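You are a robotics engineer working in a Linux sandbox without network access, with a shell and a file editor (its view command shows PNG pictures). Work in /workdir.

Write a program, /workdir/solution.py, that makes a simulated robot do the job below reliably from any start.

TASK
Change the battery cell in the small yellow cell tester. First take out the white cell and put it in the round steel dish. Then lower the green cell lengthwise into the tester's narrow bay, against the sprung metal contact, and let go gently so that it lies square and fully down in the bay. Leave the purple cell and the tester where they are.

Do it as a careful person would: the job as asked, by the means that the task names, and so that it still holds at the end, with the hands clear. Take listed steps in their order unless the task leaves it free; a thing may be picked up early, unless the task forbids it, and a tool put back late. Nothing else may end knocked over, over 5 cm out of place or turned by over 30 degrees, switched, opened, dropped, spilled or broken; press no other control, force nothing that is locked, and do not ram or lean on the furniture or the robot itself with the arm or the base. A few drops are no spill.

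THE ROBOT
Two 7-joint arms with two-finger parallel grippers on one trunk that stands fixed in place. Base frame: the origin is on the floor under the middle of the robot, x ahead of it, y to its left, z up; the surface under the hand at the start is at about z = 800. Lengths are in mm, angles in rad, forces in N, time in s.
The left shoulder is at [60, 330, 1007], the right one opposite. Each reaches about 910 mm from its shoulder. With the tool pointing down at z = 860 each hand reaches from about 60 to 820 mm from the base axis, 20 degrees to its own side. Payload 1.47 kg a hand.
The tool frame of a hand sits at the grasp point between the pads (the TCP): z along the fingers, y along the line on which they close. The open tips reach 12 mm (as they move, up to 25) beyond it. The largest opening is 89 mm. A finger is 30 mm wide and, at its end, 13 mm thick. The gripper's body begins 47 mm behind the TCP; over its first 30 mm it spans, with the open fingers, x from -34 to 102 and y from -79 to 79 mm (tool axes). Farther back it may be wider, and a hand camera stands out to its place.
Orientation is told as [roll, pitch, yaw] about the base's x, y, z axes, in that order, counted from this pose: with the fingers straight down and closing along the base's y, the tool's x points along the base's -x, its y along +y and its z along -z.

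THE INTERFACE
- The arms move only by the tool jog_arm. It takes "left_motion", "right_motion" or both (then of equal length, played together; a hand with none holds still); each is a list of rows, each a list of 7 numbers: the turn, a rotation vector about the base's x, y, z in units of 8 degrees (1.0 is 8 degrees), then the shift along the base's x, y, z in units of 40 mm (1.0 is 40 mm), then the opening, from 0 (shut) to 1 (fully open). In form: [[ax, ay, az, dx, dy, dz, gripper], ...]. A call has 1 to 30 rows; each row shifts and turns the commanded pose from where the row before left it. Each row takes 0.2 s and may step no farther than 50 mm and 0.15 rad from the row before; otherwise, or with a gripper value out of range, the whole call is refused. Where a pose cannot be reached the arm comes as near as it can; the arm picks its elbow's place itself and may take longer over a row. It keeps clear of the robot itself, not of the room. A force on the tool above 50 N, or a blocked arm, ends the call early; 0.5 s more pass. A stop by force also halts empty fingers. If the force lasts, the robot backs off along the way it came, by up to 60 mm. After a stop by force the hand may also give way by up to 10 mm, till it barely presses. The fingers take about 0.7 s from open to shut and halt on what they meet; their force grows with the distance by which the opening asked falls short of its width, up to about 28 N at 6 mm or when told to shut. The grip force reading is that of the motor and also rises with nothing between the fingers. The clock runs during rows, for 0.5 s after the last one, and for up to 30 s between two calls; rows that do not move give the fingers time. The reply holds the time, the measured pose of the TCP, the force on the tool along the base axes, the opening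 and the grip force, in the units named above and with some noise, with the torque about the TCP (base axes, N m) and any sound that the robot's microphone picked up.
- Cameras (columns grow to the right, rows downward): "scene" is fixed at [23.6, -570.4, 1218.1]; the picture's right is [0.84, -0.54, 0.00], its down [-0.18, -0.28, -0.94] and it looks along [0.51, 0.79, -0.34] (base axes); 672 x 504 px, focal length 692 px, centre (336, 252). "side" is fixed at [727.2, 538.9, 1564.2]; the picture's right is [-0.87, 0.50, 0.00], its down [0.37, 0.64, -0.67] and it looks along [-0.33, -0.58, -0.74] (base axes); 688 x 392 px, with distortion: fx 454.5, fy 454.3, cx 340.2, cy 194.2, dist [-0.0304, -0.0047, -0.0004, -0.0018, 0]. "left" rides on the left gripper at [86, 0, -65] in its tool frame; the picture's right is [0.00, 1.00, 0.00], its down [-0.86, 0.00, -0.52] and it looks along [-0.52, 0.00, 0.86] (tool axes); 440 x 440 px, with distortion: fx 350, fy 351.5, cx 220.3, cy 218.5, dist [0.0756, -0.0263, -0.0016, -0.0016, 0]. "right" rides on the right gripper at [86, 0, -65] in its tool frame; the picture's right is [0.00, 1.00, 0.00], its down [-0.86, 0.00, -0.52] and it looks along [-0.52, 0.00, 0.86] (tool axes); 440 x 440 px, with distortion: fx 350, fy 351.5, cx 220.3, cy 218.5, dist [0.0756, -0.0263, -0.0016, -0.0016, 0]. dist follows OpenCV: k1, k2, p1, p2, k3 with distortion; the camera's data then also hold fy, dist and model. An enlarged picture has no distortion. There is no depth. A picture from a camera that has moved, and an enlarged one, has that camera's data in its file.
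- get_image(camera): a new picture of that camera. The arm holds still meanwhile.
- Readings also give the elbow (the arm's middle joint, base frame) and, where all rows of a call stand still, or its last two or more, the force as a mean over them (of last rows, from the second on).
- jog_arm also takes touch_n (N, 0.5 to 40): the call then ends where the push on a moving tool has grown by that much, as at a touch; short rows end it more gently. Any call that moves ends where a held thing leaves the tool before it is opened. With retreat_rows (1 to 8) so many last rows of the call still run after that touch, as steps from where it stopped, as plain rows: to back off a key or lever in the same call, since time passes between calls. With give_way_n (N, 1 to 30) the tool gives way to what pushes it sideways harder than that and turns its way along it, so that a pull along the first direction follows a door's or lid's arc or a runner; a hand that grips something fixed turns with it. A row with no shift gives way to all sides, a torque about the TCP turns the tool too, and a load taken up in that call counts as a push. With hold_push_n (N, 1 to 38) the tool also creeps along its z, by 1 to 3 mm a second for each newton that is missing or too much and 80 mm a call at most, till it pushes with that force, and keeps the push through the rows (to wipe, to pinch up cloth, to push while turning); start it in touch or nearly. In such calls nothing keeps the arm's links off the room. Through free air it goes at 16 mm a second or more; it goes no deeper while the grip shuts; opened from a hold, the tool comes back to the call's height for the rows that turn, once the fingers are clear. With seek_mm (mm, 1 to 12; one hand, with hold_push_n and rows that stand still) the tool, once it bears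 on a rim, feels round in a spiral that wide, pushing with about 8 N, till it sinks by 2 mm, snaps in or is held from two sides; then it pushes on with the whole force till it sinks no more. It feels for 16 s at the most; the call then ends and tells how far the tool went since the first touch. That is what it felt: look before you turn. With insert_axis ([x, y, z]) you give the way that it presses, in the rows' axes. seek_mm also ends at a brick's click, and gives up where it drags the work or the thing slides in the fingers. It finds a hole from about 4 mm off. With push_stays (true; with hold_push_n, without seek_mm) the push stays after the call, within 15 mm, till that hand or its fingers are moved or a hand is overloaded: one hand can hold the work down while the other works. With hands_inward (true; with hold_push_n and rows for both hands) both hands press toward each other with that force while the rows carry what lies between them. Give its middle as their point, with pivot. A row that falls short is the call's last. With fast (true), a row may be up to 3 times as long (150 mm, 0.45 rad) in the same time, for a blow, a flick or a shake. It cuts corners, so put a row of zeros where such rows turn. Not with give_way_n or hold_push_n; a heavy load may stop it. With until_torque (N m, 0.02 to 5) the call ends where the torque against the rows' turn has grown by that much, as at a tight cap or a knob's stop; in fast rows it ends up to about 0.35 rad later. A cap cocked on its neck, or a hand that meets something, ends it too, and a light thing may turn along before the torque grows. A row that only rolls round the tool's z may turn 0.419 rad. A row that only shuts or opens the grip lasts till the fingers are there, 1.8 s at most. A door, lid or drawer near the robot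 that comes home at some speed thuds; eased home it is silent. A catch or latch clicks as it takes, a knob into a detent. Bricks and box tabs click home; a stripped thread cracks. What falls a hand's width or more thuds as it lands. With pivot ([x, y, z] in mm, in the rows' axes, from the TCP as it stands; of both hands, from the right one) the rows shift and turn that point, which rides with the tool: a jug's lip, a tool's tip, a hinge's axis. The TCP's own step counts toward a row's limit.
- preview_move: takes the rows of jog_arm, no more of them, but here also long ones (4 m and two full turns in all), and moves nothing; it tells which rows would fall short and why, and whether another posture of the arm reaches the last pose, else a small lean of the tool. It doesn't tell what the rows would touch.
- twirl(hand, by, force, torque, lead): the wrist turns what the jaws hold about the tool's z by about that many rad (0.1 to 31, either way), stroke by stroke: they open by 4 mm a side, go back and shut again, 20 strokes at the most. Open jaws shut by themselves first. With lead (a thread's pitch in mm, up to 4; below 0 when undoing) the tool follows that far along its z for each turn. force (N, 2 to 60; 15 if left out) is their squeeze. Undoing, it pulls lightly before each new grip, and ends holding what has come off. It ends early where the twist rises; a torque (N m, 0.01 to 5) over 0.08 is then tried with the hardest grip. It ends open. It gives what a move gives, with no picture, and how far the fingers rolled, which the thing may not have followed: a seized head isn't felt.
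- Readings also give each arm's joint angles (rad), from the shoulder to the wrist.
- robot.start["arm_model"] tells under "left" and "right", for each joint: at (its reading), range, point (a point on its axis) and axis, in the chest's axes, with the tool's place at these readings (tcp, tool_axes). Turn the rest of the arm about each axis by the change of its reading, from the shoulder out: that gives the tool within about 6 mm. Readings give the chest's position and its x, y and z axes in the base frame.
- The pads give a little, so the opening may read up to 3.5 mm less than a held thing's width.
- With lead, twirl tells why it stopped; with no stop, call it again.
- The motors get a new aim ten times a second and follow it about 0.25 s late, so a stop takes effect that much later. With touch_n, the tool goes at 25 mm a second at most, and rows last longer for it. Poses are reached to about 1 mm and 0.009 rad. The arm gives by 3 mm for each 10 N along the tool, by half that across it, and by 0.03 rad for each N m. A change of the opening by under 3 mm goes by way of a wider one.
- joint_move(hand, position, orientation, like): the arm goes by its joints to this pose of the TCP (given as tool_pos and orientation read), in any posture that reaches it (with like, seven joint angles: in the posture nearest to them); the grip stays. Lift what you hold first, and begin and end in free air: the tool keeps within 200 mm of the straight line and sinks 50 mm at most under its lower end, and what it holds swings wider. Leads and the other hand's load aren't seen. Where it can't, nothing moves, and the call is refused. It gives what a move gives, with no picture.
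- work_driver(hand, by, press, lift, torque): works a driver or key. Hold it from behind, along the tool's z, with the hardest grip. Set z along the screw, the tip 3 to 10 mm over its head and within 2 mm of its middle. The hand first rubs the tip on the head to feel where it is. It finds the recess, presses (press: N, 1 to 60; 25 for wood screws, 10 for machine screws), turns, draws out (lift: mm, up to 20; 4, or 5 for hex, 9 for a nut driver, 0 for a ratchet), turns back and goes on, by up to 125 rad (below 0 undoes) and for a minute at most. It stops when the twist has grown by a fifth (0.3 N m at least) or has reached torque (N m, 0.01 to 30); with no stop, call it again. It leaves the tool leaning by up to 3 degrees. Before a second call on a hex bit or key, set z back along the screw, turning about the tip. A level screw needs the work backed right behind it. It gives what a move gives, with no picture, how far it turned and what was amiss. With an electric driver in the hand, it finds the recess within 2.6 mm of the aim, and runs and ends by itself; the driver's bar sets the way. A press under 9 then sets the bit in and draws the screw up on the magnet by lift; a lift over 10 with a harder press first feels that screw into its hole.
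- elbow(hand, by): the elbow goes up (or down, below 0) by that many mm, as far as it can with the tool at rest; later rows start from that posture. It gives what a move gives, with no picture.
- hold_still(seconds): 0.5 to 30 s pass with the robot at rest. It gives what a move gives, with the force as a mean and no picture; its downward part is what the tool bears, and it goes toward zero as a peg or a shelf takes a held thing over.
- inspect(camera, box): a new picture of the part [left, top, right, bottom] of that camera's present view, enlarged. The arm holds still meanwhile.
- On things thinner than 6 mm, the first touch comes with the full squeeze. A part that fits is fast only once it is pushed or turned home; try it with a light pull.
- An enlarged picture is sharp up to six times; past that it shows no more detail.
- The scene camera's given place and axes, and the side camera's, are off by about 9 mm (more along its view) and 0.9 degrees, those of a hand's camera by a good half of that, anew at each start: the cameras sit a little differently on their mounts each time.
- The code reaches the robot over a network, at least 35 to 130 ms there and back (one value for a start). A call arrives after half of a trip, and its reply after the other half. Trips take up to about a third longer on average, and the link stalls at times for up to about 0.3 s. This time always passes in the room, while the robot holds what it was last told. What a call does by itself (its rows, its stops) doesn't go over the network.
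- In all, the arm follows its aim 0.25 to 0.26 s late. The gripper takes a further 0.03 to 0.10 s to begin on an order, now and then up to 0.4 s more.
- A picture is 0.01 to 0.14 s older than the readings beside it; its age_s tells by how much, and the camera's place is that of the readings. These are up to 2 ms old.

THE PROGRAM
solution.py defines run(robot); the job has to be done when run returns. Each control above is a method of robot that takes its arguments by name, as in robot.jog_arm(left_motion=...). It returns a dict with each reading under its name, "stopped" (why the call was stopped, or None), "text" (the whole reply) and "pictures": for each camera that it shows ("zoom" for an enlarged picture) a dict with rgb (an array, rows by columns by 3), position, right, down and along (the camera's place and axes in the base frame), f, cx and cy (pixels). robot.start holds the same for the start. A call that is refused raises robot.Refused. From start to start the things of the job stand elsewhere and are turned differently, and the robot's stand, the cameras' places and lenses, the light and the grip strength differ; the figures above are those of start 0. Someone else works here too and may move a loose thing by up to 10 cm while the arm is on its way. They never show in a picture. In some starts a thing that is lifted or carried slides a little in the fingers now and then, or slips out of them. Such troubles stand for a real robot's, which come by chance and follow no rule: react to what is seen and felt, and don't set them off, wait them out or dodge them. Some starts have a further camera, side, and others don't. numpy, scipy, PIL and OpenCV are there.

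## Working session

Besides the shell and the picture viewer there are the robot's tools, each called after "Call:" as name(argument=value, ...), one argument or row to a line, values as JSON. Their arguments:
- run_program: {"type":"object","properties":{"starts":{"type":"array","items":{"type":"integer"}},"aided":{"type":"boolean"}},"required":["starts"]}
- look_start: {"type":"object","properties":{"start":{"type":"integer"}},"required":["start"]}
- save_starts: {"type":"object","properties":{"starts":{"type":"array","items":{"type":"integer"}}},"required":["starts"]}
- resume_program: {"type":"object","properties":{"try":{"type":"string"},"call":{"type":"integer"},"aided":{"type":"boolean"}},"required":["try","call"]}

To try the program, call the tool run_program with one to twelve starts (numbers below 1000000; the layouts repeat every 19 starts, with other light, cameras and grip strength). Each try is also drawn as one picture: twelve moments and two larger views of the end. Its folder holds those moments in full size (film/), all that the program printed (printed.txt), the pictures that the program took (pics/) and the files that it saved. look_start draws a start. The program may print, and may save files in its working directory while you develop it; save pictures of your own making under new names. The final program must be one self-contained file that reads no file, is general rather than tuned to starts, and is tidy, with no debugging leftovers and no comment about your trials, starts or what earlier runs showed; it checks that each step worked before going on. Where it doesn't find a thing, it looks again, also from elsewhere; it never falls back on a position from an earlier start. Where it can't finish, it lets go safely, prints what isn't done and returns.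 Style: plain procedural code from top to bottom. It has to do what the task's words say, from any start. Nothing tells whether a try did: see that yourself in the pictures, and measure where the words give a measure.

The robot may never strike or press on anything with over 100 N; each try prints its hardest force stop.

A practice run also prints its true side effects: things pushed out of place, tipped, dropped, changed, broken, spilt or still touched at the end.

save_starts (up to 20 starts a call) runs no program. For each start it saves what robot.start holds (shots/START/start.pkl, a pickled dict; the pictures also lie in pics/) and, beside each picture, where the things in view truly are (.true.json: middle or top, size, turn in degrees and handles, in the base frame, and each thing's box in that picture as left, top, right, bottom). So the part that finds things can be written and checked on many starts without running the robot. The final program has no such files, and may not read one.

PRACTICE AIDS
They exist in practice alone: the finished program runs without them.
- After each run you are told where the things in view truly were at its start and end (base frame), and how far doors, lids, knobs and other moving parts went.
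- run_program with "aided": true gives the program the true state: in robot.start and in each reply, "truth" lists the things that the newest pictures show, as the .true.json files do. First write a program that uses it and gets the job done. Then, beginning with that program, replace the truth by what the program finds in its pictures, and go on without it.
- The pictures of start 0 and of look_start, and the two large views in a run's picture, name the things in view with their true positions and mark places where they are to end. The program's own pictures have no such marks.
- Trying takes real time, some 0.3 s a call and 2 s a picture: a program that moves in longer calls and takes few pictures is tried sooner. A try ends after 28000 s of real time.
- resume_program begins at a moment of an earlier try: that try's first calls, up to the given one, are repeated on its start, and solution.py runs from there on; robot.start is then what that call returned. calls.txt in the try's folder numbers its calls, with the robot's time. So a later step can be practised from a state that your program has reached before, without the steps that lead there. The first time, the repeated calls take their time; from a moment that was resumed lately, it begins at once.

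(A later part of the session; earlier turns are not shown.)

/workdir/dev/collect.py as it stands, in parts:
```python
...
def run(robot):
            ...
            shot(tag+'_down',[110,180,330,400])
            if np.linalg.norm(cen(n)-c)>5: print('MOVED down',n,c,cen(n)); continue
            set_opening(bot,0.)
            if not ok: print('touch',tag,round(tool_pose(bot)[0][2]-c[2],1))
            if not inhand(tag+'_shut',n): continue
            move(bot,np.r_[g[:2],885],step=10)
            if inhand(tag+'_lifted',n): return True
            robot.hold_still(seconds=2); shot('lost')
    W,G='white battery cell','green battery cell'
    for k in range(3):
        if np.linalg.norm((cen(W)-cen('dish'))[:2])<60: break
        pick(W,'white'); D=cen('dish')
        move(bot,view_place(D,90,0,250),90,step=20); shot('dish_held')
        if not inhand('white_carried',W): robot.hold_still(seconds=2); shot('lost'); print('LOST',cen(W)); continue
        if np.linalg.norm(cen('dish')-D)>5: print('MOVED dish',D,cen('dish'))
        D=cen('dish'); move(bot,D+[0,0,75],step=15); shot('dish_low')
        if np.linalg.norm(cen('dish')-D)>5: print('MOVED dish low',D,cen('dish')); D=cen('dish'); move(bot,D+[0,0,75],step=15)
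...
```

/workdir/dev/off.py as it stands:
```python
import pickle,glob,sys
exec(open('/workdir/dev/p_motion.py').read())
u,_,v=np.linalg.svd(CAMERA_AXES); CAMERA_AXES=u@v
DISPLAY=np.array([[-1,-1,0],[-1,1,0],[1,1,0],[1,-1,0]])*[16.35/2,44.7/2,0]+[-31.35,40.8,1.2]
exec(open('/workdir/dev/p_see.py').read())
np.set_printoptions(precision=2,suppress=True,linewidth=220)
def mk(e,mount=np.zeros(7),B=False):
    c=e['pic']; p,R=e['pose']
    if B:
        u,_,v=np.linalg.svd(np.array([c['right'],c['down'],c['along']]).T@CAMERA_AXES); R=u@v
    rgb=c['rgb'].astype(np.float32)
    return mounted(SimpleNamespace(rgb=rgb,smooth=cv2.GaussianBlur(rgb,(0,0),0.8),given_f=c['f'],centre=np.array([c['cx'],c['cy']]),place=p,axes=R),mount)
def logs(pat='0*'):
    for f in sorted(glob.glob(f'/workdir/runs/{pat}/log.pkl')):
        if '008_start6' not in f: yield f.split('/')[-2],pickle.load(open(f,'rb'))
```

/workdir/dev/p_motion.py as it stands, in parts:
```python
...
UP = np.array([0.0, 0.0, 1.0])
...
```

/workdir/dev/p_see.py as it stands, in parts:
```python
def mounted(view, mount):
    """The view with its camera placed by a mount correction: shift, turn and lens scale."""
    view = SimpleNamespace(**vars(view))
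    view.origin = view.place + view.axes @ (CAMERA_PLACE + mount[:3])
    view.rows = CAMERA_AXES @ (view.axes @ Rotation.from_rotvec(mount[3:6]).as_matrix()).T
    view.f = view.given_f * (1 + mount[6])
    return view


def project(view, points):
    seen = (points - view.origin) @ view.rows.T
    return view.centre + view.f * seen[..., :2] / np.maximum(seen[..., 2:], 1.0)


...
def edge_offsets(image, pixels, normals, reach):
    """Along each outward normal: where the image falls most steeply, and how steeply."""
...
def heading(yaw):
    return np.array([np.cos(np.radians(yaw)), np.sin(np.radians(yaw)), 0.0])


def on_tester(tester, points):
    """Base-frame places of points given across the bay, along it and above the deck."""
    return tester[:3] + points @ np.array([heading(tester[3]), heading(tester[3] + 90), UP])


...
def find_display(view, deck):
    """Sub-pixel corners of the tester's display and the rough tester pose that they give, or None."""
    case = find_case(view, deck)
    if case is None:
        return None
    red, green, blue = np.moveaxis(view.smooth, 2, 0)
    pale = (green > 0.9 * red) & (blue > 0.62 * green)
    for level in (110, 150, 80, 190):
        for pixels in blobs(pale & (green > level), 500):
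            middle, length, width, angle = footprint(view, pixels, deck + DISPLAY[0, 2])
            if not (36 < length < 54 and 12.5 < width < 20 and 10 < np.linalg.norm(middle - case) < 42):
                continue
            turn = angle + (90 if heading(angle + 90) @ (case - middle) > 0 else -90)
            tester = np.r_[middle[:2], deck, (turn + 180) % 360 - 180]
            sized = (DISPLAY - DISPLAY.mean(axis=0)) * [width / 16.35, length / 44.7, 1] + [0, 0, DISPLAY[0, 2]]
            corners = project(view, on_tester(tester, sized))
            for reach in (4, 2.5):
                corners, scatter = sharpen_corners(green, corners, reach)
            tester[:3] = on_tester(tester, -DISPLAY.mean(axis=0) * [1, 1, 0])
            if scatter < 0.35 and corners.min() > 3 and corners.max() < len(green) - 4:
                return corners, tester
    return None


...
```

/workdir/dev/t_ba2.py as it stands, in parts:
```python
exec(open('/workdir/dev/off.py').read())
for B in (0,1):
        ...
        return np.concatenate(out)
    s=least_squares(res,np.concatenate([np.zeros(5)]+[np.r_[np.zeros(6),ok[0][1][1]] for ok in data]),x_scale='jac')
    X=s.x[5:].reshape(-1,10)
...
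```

```bash
cd /workdir && python3 - <<'EOF'
s=open('dev/p_see.py').read()
s=s.replace('''"""The view with its camera placed by a mount correction: shift, turn and lens scale."""''','''"""The view with its camera placed by a correction of the mount: a shift and a turn."""''')
s=s.replace("mount[3:6]","mount[3:]").replace("    view.f = view.given_f * (1 + mount[6])\n","")
s=s.replace("[width / 16.35, length / 44.7, 1]","[width / 16.15, length / 44.15, 1]")
s+='''

def cell_outline(view, middle, axis, first, last):
    """Outline of the side of a cell between two stations, as pixels; each has a twin a little inside."""
    front = view.origin - middle
    front = front - (front @ axis) * axis
    distance = np.linalg.norm(front)
    front = front / distance
    limit = np.arccos(CELL_RADIUS / max(distance, 2 * CELL_RADIUS))
    arc = np.linspace(-0.75, 0.75, 15) * limit
    run = np.arange(first + 1.5, last - 1.0, 1.25)
    stations = np.r_[np.full(15, first), np.full(15, last), run, run]
    angles = np.r_[arc, arc, np.full(len(run), -limit), np.full(len(run), limit)]
    on_arc = np.arange(len(angles)) < 30

    def pixels(stations, angles):
        ring = np.outer(np.cos(angles), front) + np.outer(np.sin(angles), np.cross(axis, front))
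        return project(view, middle + np.outer(stations, axis) + CELL_RADIUS * ring)

    outline = pixels(stations, angles)
    tangents = pixels(stations + 0.1 * ~on_arc, angles + 0.01 * on_arc) - outline
    inward = pixels(np.where(on_arc, (first + last) / 2, stations), angles * on_arc) - outline
    normals = tangents[:, ::-1] * [1, -1] / np.linalg.norm(tangents, axis=1, keepdims=True)
    return outline, -normals * np.sign((normals * inward).sum(axis=1, keepdims=True))


def fit_cell(view, kind, middle, axis, slack, reaches=(3.0, 1.5, 0.8)):
    """Fit a cell's edges; slack is how far its height and that of its ends may differ from the guess."""
    scale = view.f / np.linalg.norm(view.origin - middle)
    side = np.cross(UP, axis)
    swing = np.array([side, np.cross(axis, side)]) / np.linalg.norm(side)

    def pose(x):
        turned = axis + x[3:] @ swing / CELL_HALF
        return middle + x[:3], turned / np.linalg.norm(turned)

    def outlines(x):
        return [cell_outline(view, *pose(x), first, last) for _, first, last in kind.parts]

    def misses(x):
        now = np.vstack([pixels for pixels, _ in outlines(x)])
        return np.r_[((now - edges) * normals).sum(axis=1)[clear] / scale, x[[2, 4]] * 0.3 / slack]

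    x = np.zeros(5)
    for reach in reaches:
        edges, normals, clear = [], [], []
        for (colour, _, _), (pixels, outward) in zip(kind.parts, outlines(x)):
            offsets, strength = edge_offsets(view.smooth @ np.float32(colour), pixels, outward, max(2.0, reach * scale))
            edges.append(pixels + offsets[:, None] * outward)
            normals.append(outward)
            clear.append((strength > 2.5) & (pixels.min(axis=1) > 3) & (pixels.max(axis=1) < len(view.smooth) - 4))
        edges, normals, clear = np.vstack(edges), np.vstack(normals), np.concatenate(clear)
        fit = least_squares(misses, x, loss="cauchy", f_scale=reach / 6, max_nfev=15)
        x = fit.x
    found = SimpleNamespace(match=(np.abs(fit.fun[:-2]) < 0.4).sum() / len(clear))
    found.middle, found.axis = pose(x)
    return found
'''
open('dev/p_see.py','w').write(s)
s=open('dev/off.py').read()
s=s.replace("[16.35/2,44.7/2,0]+[-31.35,40.8,1.2]","[16.15/2,44.15/2,0]+[-31.2,40.6,1.75]\nCELL_RADIUS=7.1;CELL_HALF=25.2\nGREEN=SimpleNamespace(parts=[((-1,1,0),-24.8,15.2),((0,0,1),15.2,23.7)])\nWHITE=SimpleNamespace(parts=[((-.5,0,1),-24.8,23.7)])").replace("np.zeros(7)","np.zeros(6)").replace("given_f=","f=")
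s+='''
def calib(L):
    V=[mk(e) for e in L if e['tag']=='cal']; ok=[(v,f) for v,f in ((v,find_display(v,816)) for v in V) if f]
    s=least_squares(lambda x: np.concatenate([(project(mounted(v,x[:6]),on_tester(x[6:],DISPLAY))-f[0]).ravel() for v,f in ok]),np.r_[np.zeros(6),ok[0][1][1]],x_scale='jac')
    return s.x[:6],s.x[6:]
def tile(ims,cols,size,name='/workdir/pics/t.png'):
    out=[]
    for t,im in ims:
        im=cv2.resize(np.ascontiguousarray(im[...,::-1]).astype(np.uint8),(size,size),interpolation=cv2.INTER_AREA)
        cv2.putText(im,t,(3,13),0,.45,(0,0,255),1,cv2.LINE_AA); out.append(im)
    while len(out)%cols: out.append(np.zeros_like(out[0]))
    cv2.imwrite(name,np.vstack([np.hstack(out[i:i+cols]) for i in range(0,len(out),cols)]))
def draw(v,kind,c):
    im=np.ascontiguousarray(v.rgb.astype(np.uint8))
    for _,a,b in kind.parts:
        for p in cell_outline(v,c.middle,c.axis,a,b)[0]: cv2.circle(im,tuple(np.round(p*16).astype(int)),16,(255,0,255),-1,cv2.LINE_AA,4)
    return im
'''
open('dev/off.py','w').write(s)
EOF
cat > dev/t_cell.py <<'EOF'
exec(open('/workdir/dev/off.py').read())
import time
ims=[]
for n,L in logs():
    m,T=calib(L); print(n,T)
    for e in L:
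        if e['tag'] in('green_shut','green_lifted','green_carried','green_tilted') and e['width']>8:
            v=mk(e,m); t=e['truth']['green battery cell']; t0=time.time()
            c=fit_cell(v,GREEN,v.place+v.axes@[0,0,22.5],v.axes[:,0],5.)
            rel=v.axes.T@(c.middle-v.place); ax=v.axes.T@c.axis
            print('   ',e['tag'].ljust(14),rel,np.degrees(ax[1:]),'%.2f'%c.match,'true',v.axes.T@(t['centre']-v.place),t['tilt'],'%.2fs'%(time.time()-t0))
            if e['tag']=='green_carried': ims.append((n,draw(v,GREEN,c)))
tile(ims[:8],4,440)
EOF
python3 dev/t_cell.py
```

```text
008_start1 [719.43 194.17 815.82   0.26]
    green_shut     [-3.3   0.07 25.9 ] [-0.21  0.04] 0.60 true [-0.01  0.13 22.9 ] 72 0.15s
    green_lifted   [-4.36  0.01 26.81] [-0.2   0.56] 0.58 true [-0.61 -0.21 23.1 ] 71 0.16s
    green_carried  [-1.58  0.03 24.4 ] [-0.23 -0.73] 0.62 true [ 0.11 -0.1  23.  ] 72 0.13s
    green_tilted   [-1.97  0.04 24.82] [-0.12 -0.48] 0.53 true [-0.56  0.81 22.35] 72 0.12s
008_start2 [719.26 194.22 815.71  -0.12]
    green_shut     [-2.31 -0.04 24.7 ] [ 0.16 -0.34] 0.65 true [-0.65  0.32 22.9 ] 15 0.10s
    green_lifted   [-1.91 -0.04 24.35] [ 0.34 -0.54] 0.61 true [-0.7  -0.25 23.2 ] 15 0.12s
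    green_carried  [-1.82 -0.11 24.23] [ 0.11 -0.62] 0.72 true [-0.85  0.05 23.  ] 15 0.09s
    green_tilted   [-1.22 -0.12 23.76] [ 0.11 -0.92] 0.68 true [-0.53  0.15 22.86] 23 0.13s
008_start3 [669.14 144.23 816.03  -0.16]
    green_shut     [-0.69  0.11 22.49] [ 0.14 -0.69] 0.62 true [-0.38  0.31 22.  ] 1 0.10s
    green_lifted   [-0.28  0.16 22.15] [ 0.17 -0.86] 0.48 true [ 0.16 -0.16 21.5 ] 1 0.14s
    green_carried  [-0.67  0.14 22.42] [ 0.11 -0.75] 0.62 true [-0.4  0.4 22.4] 1 0.08s
    green_tilted   [-3.68  0.13 25.09] [0.39 0.78] 0.70 true [ 0.05 -0.07 22.48] 18 0.10s
008_start4 [669.33 144.27 815.75   0.16]
    green_shut     [-3.81  0.23 26.2 ] [0.02 0.9 ] 0.73 true [ 0.3  -0.15 22.7 ] 1 0.12s
    green_lifted   [ 3.02 -0.05 19.71] [-0.14 -2.65] 0.62 true [ 0.33 -0.43 22.3 ] 1 0.11s
    green_carried  [-0.44  0.01 22.97] [-0.14 -0.92] 0.69 true [-0.05 -0.26 22.4 ] 0 0.10s
    green_tilted   [-4.75  0.16 27.12] [-0.12  1.29] 0.78 true [ 0.12  0.15 22.9 ] 18 0.14s
008_start5 [669.06 144.32 815.84  -0.12]
    green_shut     [-2.01  0.21 24.46] [ 0.25 -0.17] 0.78 true [ 0.4  -0.07 22.6 ] 1 0.12s
    green_lifted   [-3.65  0.19 25.83] [0.24 0.68] 0.68 true [ 0.27  0.31 22.8 ] 1 0.15s
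    green_carried  [-0.68  0.25 23.31] [ 0.02 -0.72] 0.66 true [-0.03 -0.21 22.2 ] 1 0.13s
    green_tilted   [-3.47  0.3  25.78] [0.31 0.59] 0.77 true [-0.41 -0.2  22.23] 18 0.11s
010_start11 [669.43  94.37 815.97   0.09]
    green_shut     [-0.65 -0.01 23.15] [-0.05 -0.83] 0.67 true [-0.26  0.27 22.4 ] 1 0.11s
    green_lifted   [-1.45 -0.01 23.8 ] [-0.11 -0.45] 0.64 true [ 0.49 -0.68 22.6 ] 1 0.12s
    green_carried  [-0.95  0.03 23.37] [-0.14 -0.65] 0.65 true [ 0.47 -0.2  22.  ] 1 0.13s
    green_tilted   [-0.22 -0.04 22.86] [-0.01 -1.03] 0.61 true [-0.46 -0.14 22.86] 18 0.19s
010_start6 [719.11 194.27 816.29  -0.1 ]
    green_shut     [-8.04 -0.71 29.65] [0.1  3.39] 0.70 true [ 0.76  0.04 22.  ] 0 0.13s
    green_lifted   [-7.51 -0.77 28.53] [0.17 3.19] 0.75 true [ 1.15  0.11 22.  ] 4 0.11s
    green_carried  [-9.09 -0.87 28.93] [0.18 4.12] 0.71 true [ 0.3  -0.06 20.2 ] 7 0.10s
    green_tilted   [-8.43 -0.77 28.44] [0.28 3.51] 0.69 true [ 1.    0.17 20.62] 20 0.11s
    green_shut     [-9.06 -0.75 29.12] [0.08 3.15] 0.87 true [-0.4   0.16 22.2 ] 7 0.11s
    green_lifted   [-9.44 -0.76 29.42] [0.14 3.55] 0.69 true [-0.9   0.06 21.6 ] 7 0.10s
    green_carried  [-9.3  -0.76 29.28] [0.13 3.48] 0.73 true [-0.9   0.46 21.9 ] 7 0.15s
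    green_tilted   [-9.22 -0.67 29.34] [0.3 3.3] 0.71 true [-0.83  0.03 22.04] 19 0.10s
010_start7 [669.3  144.35 816.56  -0.04]
    green_shut     [-2.99 -0.   24.73] [-0.02 -0.29] 0.85 true [-0.27  0.25 23.  ] 1 0.12s
    green_lifted   [ 0.64 -0.07 21.27] [ 0.14 -2.25] 0.65 true [ 0.26  0.17 22.4 ] 1 0.12s
    green_carried  [-0.97 -0.1  22.77] [ 0.06 -1.42] 0.69 true [-0.05  0.3  22.7 ] 1 0.10s
    green_tilted   [-0.91 -0.04 22.78] [ 0.1  -1.52] 0.67 true [ 0.08  0.04 22.58] 18 0.08s
010_start8 [669.29 144.12 815.53  -0.21]
    green_shut     [-1.89 -0.07 24.5 ] [-0.02 -0.83] 0.71 true [-0.14  0.03 22.4 ] 1 0.11s
    green_lifted   [-0.34 -0.1  23.11] [ 0.14 -1.53] 0.57 true [-0.82 -0.17 22.  ] 1 0.15s
    green_carried  [-0.6  -0.13 23.3 ] [ 0.14 -1.48] 0.65 true [-0.5 -0.3 22.5] 1 0.10s
    green_tilted   [-3.47 -0.   26.05] [0.31 0.02] 0.63 true [-0.31 -0.36 22.17] 18 0.10s
010_start9 [669.15  94.26 816.62  -0.12]
    green_shut     [-1.48  0.13 23.32] [-0.06 -0.61] 0.75 true [-0.05  0.09 22.9 ] 1 0.12s
    green_shut     [-1.13  0.15 22.59] [-0.08 -0.93] 0.77 true [-0.31 -0.56 22.7 ] 10 0.10s
    green_lifted   [ 1.09  0.17 20.57] [-0.04 -2.1 ] 0.59 true [-0.54  0.04 23.  ] 10 0.12s
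    green_carried  [-1.29  0.1  24.67] [-0.08 -1.78] 0.65 true [-0.25 -0.4  24.9 ] 3 0.10s
    green_tilted   [-8.38 -0.12 31.77] [0.34 2.15] 0.61 true [-0.34 -0.33 25.33] 17 0.13s
```

View /workdir/pics/t.png

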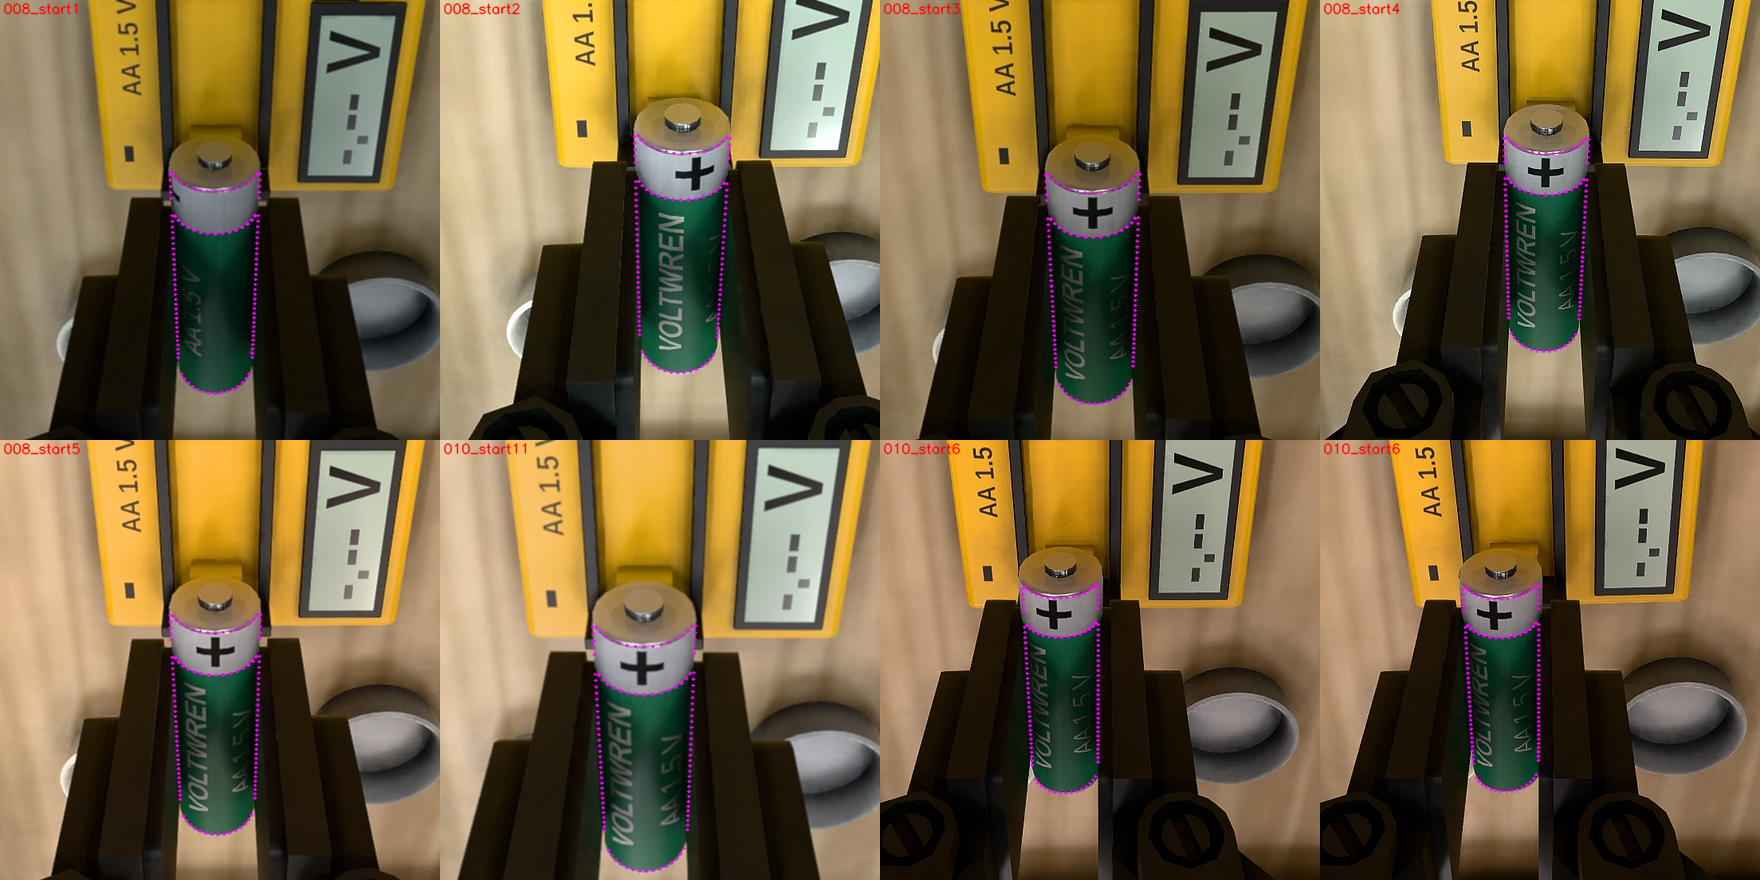

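```bash
cd /workdir && cat > dev/t_cell2.py <<'EOF'
exec(open('/workdir/dev/off.py').read())
def held(v,mode):
    x=np.array([0,0,22.5,0,0.])
    def pose(x):
        ax=np.array([1,x[3]/25.2,x[4]/25.2]); return v.place+v.axes@x[:3],v.axes@ax/np.linalg.norm(ax)
    def pts(x):
        c,ax=pose(x); a,na=cell_outline(v,c,ax,-24.8,15.2); out=[a[:30]];nn=[na[:30]]
        for k in (0,.4,.8):
            b,nb=cell_outline(v,c,ax,15.2+k,23.7); out.append(b[30:38] if 0 else b[30:]); nn.append(nb[30:])
        return np.vstack(out),np.vstack(nn)
    for reach in (14,6,3):
        p,nr=pts(x); o1,s1=edge_offsets(v.smooth@np.float32([-1,1,0]),p[:30],nr[:30],reach); o2,s2=edge_offsets(v.smooth@np.float32([0,0,1]),p[30:],nr[30:],min(reach,6))
        e=p+np.r_[o1,o2][:,None]*nr
        s=least_squares(lambda x:np.r_[((pts(x)[0]-e)*nr).sum(1),x[4]*(100 if mode else .3)],x,loss='cauchy',f_scale=reach/5); x=s.x
    return x,s.fun[30:-1].mean()
for n,L in logs():
    m,T=calib(L); print(n)
    for e in L:
        if e['tag'] in('green_shut','green_lifted','green_carried','green_tilted') and e['width']>8:
            v=mk(e,m); t=e['truth']['green battery cell']
            a,ra=held(v,0); b,rb=held(v,1)
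            print('   ',e['tag'].ljust(14),a[[0,2,4]],' level',b[:3],'%.2f'%rb,'true',v.axes.T@(t['centre']-v.place),t['tilt'])
EOF
python3 dev/t_cell2.py
```

```text
008_start1
    green_shut     [-3.26 25.85  0.01]  level [-3.22  0.09 25.82] -0.11 true [-0.01  0.13 22.9 ] 72
    green_lifted   [-7.99 29.91  1.03]  level [-3.42  0.11 25.99] 1.30 true [-0.61 -0.21 23.1 ] 71
    green_carried  [-2.95 25.57 -0.05]  level [-3.09  0.08 25.7 ] 0.00 true [ 0.11 -0.1  23.  ] 72
    green_tilted   [-3.78 26.36  0.15]  level [-3.25  0.09 25.91] 0.42 true [-0.56  0.81 22.35] 72
008_start2
    green_shut     [-1.44 23.89 -0.38]  level [-2.78 -0.   25.11] -0.84 true [-0.65  0.32 22.9 ] 15
    green_lifted   [-6.36 28.38  0.84]  level [-3.14  0.1  25.44] 1.17 true [-0.7  -0.25 23.2 ] 15
    green_carried  [-1.5  23.93 -0.35]  level [-2.71 -0.08 25.03] -0.71 true [-0.85  0.05 23.  ] 15
    green_tilted   [-1.26 23.77 -0.42]  level [-2.72 -0.09 25.11] -0.79 true [-0.53  0.15 22.86] 23
008_start3
    green_shut     [-0.54 22.36 -0.34]  level [-1.81  0.08 23.44] -0.75 true [-0.38  0.31 22.  ] 1
    green_lifted   [-5.83 26.9   0.86]  level [-2.22  0.21 23.79] 1.33 true [ 0.16 -0.16 21.5 ] 1
    green_carried  [-0.61 22.37 -0.34]  level [-1.91  0.11 23.47] -0.74 true [-0.4  0.4 22.4] 1
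    green_tilted   [-0.91 22.71 -0.28]  level [-2.13  0.11 23.75] 0.12 true [ 0.05 -0.07 22.48] 18
008_start4
    green_shut     [-0.26 22.81 -0.44]  level [-1.89  0.07 24.35] -0.82 true [ 0.3  -0.15 22.7 ] 1
    green_lifted   [-0.23 22.77 -0.46]  level [-2.06 -0.09 24.52] -0.17 true [ 0.33 -0.43 22.3 ] 1
    green_carried  [-0.13 22.68 -0.46]  level [-1.86  0.07 24.31] -0.87 true [-0.05 -0.26 22.4 ] 0
    green_tilted   [-0.57 23.15 -0.4 ]  level [-2.12  0.1  24.62] -0.28 true [ 0.12  0.15 22.9 ] 18
008_start5
    green_shut     [-0.4  23.09 -0.4 ]  level [-2.02  0.21 24.46] -0.88 true [ 0.4  -0.07 22.6 ] 1
    green_lifted   [-7.29 28.89  1.07]  level [-2.4   0.1  24.77] 1.40 true [ 0.27  0.31 22.8 ] 1
    green_carried  [-0.3  22.98 -0.4 ]  level [-1.99  0.23 24.41] -0.54 true [-0.03 -0.21 22.2 ] 1
    green_tilted   [-0.44 23.18 -0.4 ]  level [-2.04  0.24 24.54] -0.75 true [-0.41 -0.2  22.23] 18
010_start11
    green_shut     [-0.52 23.03 -0.4 ]  level [-0.53  0.01 23.03] -0.03 true [-0.26  0.27 22.4 ] 1
    green_lifted   [-2.46 24.61  0.01]  level [-2.42  0.03 24.57] -0.08 true [ 0.49 -0.68 22.6 ] 1
    green_carried  [-0.57 23.06 -0.37]  level [-2.11 -0.07 24.3 ] -0.46 true [ 0.47 -0.2  22.  ] 1
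    green_tilted   [ 3.55 19.75 -1.31]  level [ 3.52 -0.13 19.77] -0.11 true [-0.46 -0.14 22.86] 18
010_start6
    green_shut     [ 0.03 21.94 -0.41]  level [-1.46 -0.11 23.35] -0.75 true [ 0.76  0.04 22.  ] 0
    green_lifted   [-4.54 25.67  0.74]  level [-1.6  -0.22 22.88] 0.48 true [ 1.15  0.11 22.  ] 4
    green_carried  [-0.31 20.68 -0.27]  level [-1.22 -0.07 21.53] -0.50 true [ 0.3  -0.06 20.2 ] 7
    green_tilted   [ 1.99 18.59 -0.86]  level [-1.58 -0.08 21.97] -1.44 true [ 1.    0.17 20.62] 20
    green_shut     [-1.39 21.89 -0.35]  level [-2.66 -0.1  23.07] -0.70 true [-0.4   0.16 22.2 ] 7
    green_lifted   [-1.4  21.86 -0.3 ]  level [-2.41 -0.08 22.81] -0.51 true [-0.9   0.06 21.6 ] 7
    green_carried  [-2.93 23.29  0.05]  level [-2.74 -0.05 23.12] -0.15 true [-0.9   0.46 21.9 ] 7
    green_tilted   [-3.46 23.89  0.13]  level [-3.   -0.07 23.45] 0.31 true [-0.83  0.03 22.04] 19
010_start7
    green_shut     [-0.9  22.72 -0.65]  level [-3.31  0.12 25.03] -1.40 true [-0.27  0.25 23.  ] 1
    green_lifted   [-2.07 23.82 -0.38]  level [-3.55  0.12 25.26] 0.02 true [ 0.26  0.17 22.4 ] 1
    green_carried  [-0.74 22.55 -0.69]  level [-3.33  0.12 25.03] -1.49 true [-0.05  0.3  22.7 ] 1
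    green_tilted   [-0.94 22.78 -0.68]  level [-3.46  0.16 25.2 ] -1.42 true [ 0.08  0.04 22.58] 18
010_start8
    green_shut     [-0.95 23.62 -0.59]  level [-3.4  -0.05 25.88] -1.17 true [-0.14  0.03 22.4 ] 1
    green_lifted   [-8.65 30.71  1.14]  level [-3.88 -0.24 26.3 ] 1.39 true [-0.82 -0.17 22.  ] 1
    green_carried  [-0.38 23.07 -0.71]  level [-3.37 -0.03 25.82] -1.43 true [-0.5 -0.3 22.5] 1
    green_tilted   [-1.17 23.91 -0.52]  level [-3.25 -0.09 25.81] -0.97 true [-0.31 -0.36 22.17] 18
010_start9
    green_shut     [-0.7  22.59 -0.47]  level [-2.42  0.09 24.15] -1.05 true [-0.05  0.09 22.9 ] 1
    green_shut     [-0.89 22.35 -0.49]  level [-2.73  0.09 24.02] -1.12 true [-0.31 -0.56 22.7 ] 10
    green_lifted   [-5.56 26.61  0.65]  level [-2.94 -0.08 24.21] 0.67 true [-0.54  0.04 23.  ] 10
    green_carried  [-1.25 24.64 -0.79]  level [-4.3  0.1 27.5] -1.77 true [-0.25 -0.4  24.9 ] 3
    green_tilted   [ 3.62 20.43 -2.04]  level [ 2.64 -0.98 19.83] -0.76 true [-0.34 -0.33 25.33] 17
```

```bash
cd /workdir && cat > dev/t_cell3.py <<'EOF'
exec(open('/workdir/dev/off.py').read())
from collections import defaultdict
R=defaultdict(list); ims=[]
for n,L in logs():
    m,T=calib(L)
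    for e in L:
        kind,name=(GREEN,'green battery cell') if e['tag'][0] in 'gc' else (WHITE,'white battery cell')
        if e['tag']=='green_tilted' and n[-2:] in('11','t9','t6'): ims.append((n,e['pic']['rgb']))
        if e['tag'].split('_')[-1] in('above','hover','down','shut','check1','check2') and name in e['truth']:
            t=e['truth'][name]; c=np.array(t['centre'])+[0,0,.1]; v=mk(e,m); ax=heading(t['yaw'])
            u=project(v,c)
            if np.abs(u-220).max()>110 or t['centre'][2]==824: continue
            sc=v.f/np.linalg.norm(v.origin-c)
            for k,(col,a,b) in enumerate(kind.parts):
                p,nr=cell_outline(v,c,ax,a,b); o,s=edge_offsets(v.smooth@np.float32(col),p,nr,2*sc)
                p2,_=cell_outline(v,c,ax,a+.1,b+.1); g=((p2-p)*nr).sum(1)*10
                R[(name[:5],k,e['tag'])].append([np.median((o/g)[2:13])+a,np.median((o/g)[17:28])+b,np.median(o[30:])/sc+7.1,np.median(s[:15]),np.median(s[15:30]),np.median(s[30:])])
for k in sorted(R): print(k,len(R[k]),np.median(R[k],0),np.std(R[k],0)[:3],np.std(np.diff(np.array(R[k])[:,:2])).round(2))
tile(ims,4,440)
EOF
python3 dev/t_cell3.py 2>/dev/null
```

```text
('green', 0, 'check1') 10 [-24.24  14.64   7.01  24.93  23.39  26.41] [0.54 0.45 0.07] 0.22
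('green', 0, 'check2') 10 [-24.18  14.59   6.78  20.93  19.87  15.59] [0.43 0.31 0.14] 0.2
('green', 0, 'green_above') 12 [-24.14  14.73   6.98  29.27  23.76  25.15] [0.5  0.32 0.12] 0.22
('green', 0, 'green_down') 11 [-23.99  14.77   6.97  24.03  17.45  12.45] [0.72 0.46 0.11] 0.29
('green', 0, 'green_hover') 11 [-24.4   14.55   7.    25.79  18.61  19.8 ] [0.68 0.45 0.15] 0.26
('green', 0, 'green_shut') 11 [-24.3   14.57   7.04  24.54  12.29   5.53] [0.74 0.49 0.31] 0.3
('green', 1, 'check1') 10 [14.71 22.99  7.1  46.4  48.33 34.42] [0.46 0.44 0.18] 0.08
('green', 1, 'check2') 10 [14.66 23.01  6.31 37.32 37.95 27.45] [0.31 0.28 0.47] 0.06
('green', 1, 'green_above') 12 [14.79 23.18  7.06 42.69 31.49 23.34] [0.33 0.35 0.07] 0.12
('green', 1, 'green_down') 11 [14.83 23.32  7.07 29.22 21.98 26.68] [0.47 0.48 0.08] 0.19
('green', 1, 'green_hover') 11 [14.62 23.08  7.1  31.71 25.54 21.91] [0.46 0.48 0.04] 0.13
('green', 1, 'green_shut') 11 [14.62 23.29  7.08 21.02 20.45 31.51] [0.48 0.53 0.11] 0.16
('white', 0, 'white_above') 11 [-24.83  23.     7.    28.53  32.83  19.74] [0.51 0.4  0.14] 0.15
('white', 0, 'white_down') 11 [-24.98  22.77   6.69   9.31  23.63  10.  ] [0.82 0.71 0.36] 0.28
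('white', 0, 'white_hover') 11 [-24.83  23.06   7.05  21.89  26.17  15.99] [0.65 0.59 0.16] 0.19
('white', 0, 'white_shut') 10 [-25.12  22.93   7.06   9.46  20.93   6.01] [0.77 0.59 0.26] 0.32
```

View /workdir/pics/t.png

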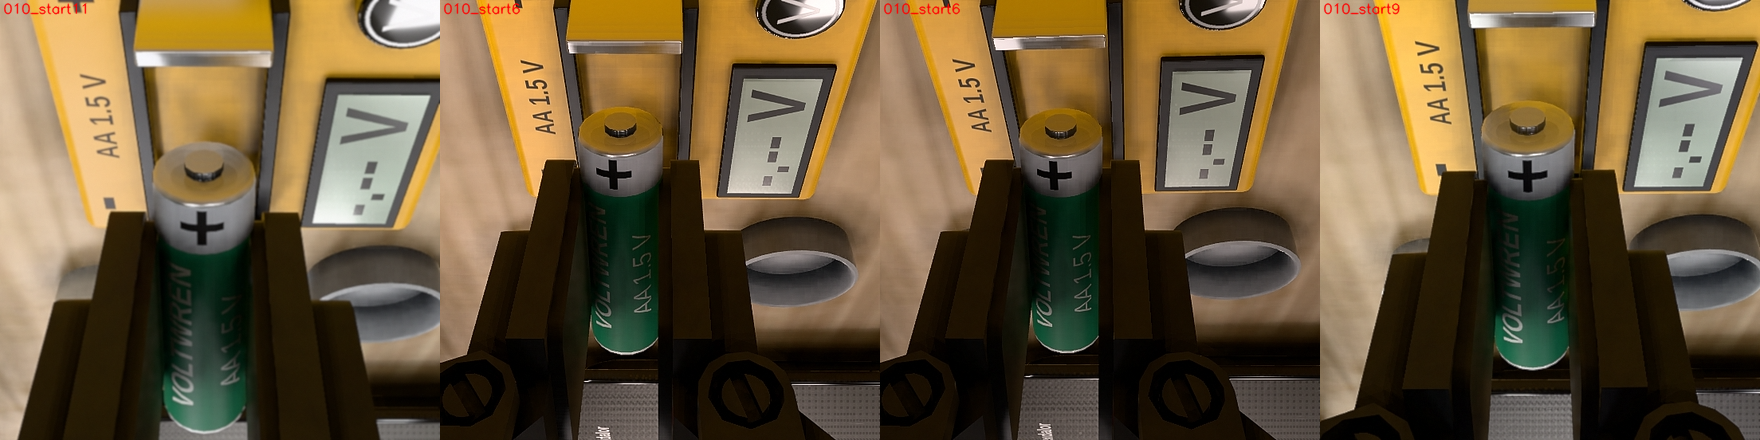

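```bash
cd /workdir && cat > dev/t_col.py <<'EOF'
exec(open('/workdir/dev/off.py').read())
def col(v,P):
    u=project(v,P); ok=(u.min(1)>1)&(u.max(1)<438); u=u[ok].round().astype(int); return v.smooth[u[:,1],u[:,0]]
def rep(c,w): 
    return '%3.0f %.2f %.2f'%(np.median(c[:,0]),np.median(c[:,1]/c[:,0])/w[0],np.median(c[:,2]/c[:,0])/w[1])
rs=np.random.RandomState(0)
for n,L in logs():
    m,T=calib(L); v=mk(L[0],m); c=v.smooth.reshape(-1,3)+1; w=np.median(c[:,1:]/c[:,:1],0)
    print(n,'wood',np.median(c,0),w)
    for e in [L[1],L[3],L[5]]:
        v=mk(e,m); W=np.array(e['truth']['white battery cell']['centre'])
        print('    white',rep(col(v,W+rs.uniform(-1,1,(200,3))*[2,18,0]+[0,0,6]),w),'| lcd',rep(col(v,on_tester(T,DISPLAY.mean(0)+rs.uniform(-1,1,(200,3))*[7,20,0])),w),'| deck',rep(col(v,on_tester(T,[-15,-15,0]+rs.uniform(-1,1,(200,3))*[25,3,0])),(1,1)),'| wood',rep(v.smooth[:60].reshape(-1,3)+1,w))
EOF
python3 dev/t_col.py
```

```text
008_start1 wood [147.17 134.31 107.94] [0.9  0.73]
    white 205 1.15 1.42 | lcd 158 1.24 1.45 | deck 210 0.81 0.37 | wood 156 1.00 0.99
    white 182 1.15 1.42 | lcd 123 1.26 1.44 | deck 194 0.78 0.07 | wood 152 0.99 0.96
    white 167 1.15 1.42 | lcd 128 1.25 1.45 | deck 194 0.78 0.14 | wood 137 0.99 0.96
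008_start2 wood [204.24 188.93 154.04] [0.92 0.74]
    white 250 1.11 1.37 | lcd 204 1.22 1.41 | deck 255 0.84 0.47 | wood 184 0.99 0.96
    white 245 1.12 1.38 | lcd 172 1.25 1.40 | deck 254 0.80 0.18 | wood 209 0.98 0.95
    white 214 1.14 1.38 | lcd 169 1.22 1.40 | deck 234 0.80 0.29 | wood 180 0.97 0.92
008_start3 wood [145.79 125.85  94.87] [0.86 0.65]
    white 200 1.16 1.46 | lcd 150 1.24 1.49 | deck 207 0.78 0.33 | wood 150 1.00 1.00
    white 182 1.16 1.45 | lcd 122 1.27 1.46 | deck 198 0.75 0.04 | wood 152 0.99 0.96
    white 156 1.16 1.45 | lcd 115 1.26 1.46 | deck 184 0.75 0.10 | wood 129 0.99 0.97
008_start4 wood [189.46 169.56 132.33] [0.89 0.7 ]
    white 255 1.12 1.43 | lcd 211 1.23 1.44 | deck 255 0.83 0.46 | wood 208 1.00 0.99
    white 214 1.15 1.41 | lcd 151 1.25 1.43 | deck 224 0.77 0.16 | wood 185 0.99 0.97
    white 231 1.14 1.41 | lcd 180 1.23 1.44 | deck 253 0.78 0.26 | wood 194 0.99 0.98
008_start5 wood [230.8  192.65 150.77] [0.84 0.65]
    white 255 1.17 1.43 | lcd 216 1.23 1.43 | deck 255 0.78 0.44 | wood 215 1.00 0.99
    white 255 1.17 1.44 | lcd 186 1.24 1.41 | deck 255 0.76 0.20 | wood 223 1.00 0.97
    white 223 1.15 1.40 | lcd 181 1.22 1.40 | deck 242 0.73 0.26 | wood 188 1.00 0.99
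010_start11 wood [175.92 152.43 122.49] [0.87 0.7 ]
    white 222 1.15 1.42 | lcd 191 1.23 1.44 | deck 223 0.80 0.48 | wood 191 1.00 1.00
    white 233 1.15 1.41 | lcd 171 1.25 1.43 | deck 238 0.76 0.26 | wood 198 0.99 0.98
    white 214 1.15 1.41 | lcd 170 1.24 1.43 | deck 226 0.77 0.34 | wood 175 0.99 0.98
010_start6 wood [173.1  140.95 108.84] [0.81 0.63]
    white 241 1.15 1.43 | lcd 196 1.23 1.46 | deck 249 0.73 0.34 | wood 175 0.99 0.98
    white 215 1.15 1.42 | lcd 147 1.25 1.44 | deck 230 0.70 0.09 | wood 177 0.99 0.96
    white 191 1.15 1.42 | lcd 141 1.25 1.44 | deck 223 0.70 0.12 | wood 156 0.99 0.96
010_start7 wood [213.68 186.65 143.73] [0.87 0.67]
    white 255 1.15 1.48 | lcd 223 1.23 1.44 | deck 255 0.88 0.45 | wood 205 0.99 0.98
    white 248 1.15 1.42 | lcd 170 1.25 1.44 | deck 255 0.79 0.15 | wood 209 0.98 0.96
    white 245 1.15 1.42 | lcd 188 1.24 1.46 | deck 255 0.82 0.22 | wood 204 0.98 0.95
010_start8 wood [141.05 127.65 102.98] [0.91 0.73]
    white 213 1.15 1.44 | lcd 159 1.25 1.47 | deck 218 0.81 0.39 | wood 162 1.00 0.99
    white 186 1.15 1.44 | lcd 126 1.27 1.47 | deck 199 0.78 0.11 | wood 157 0.99 0.97
    white 192 1.15 1.44 | lcd 146 1.25 1.47 | deck 223 0.79 0.15 | wood 160 1.00 0.99
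010_start9 wood [182.12 157.2  124.54] [0.86 0.68]
    white 228 1.15 1.42 | lcd 179 1.24 1.46 | deck 235 0.78 0.38 | wood 164 0.99 0.98
    white 216 1.15 1.42 | lcd 147 1.26 1.44 | deck 229 0.75 0.12 | wood 179 0.99 0.96
    white 206 1.15 1.42 | lcd 155 1.25 1.45 | deck 238 0.75 0.16 | wood 169 0.99 0.95
```

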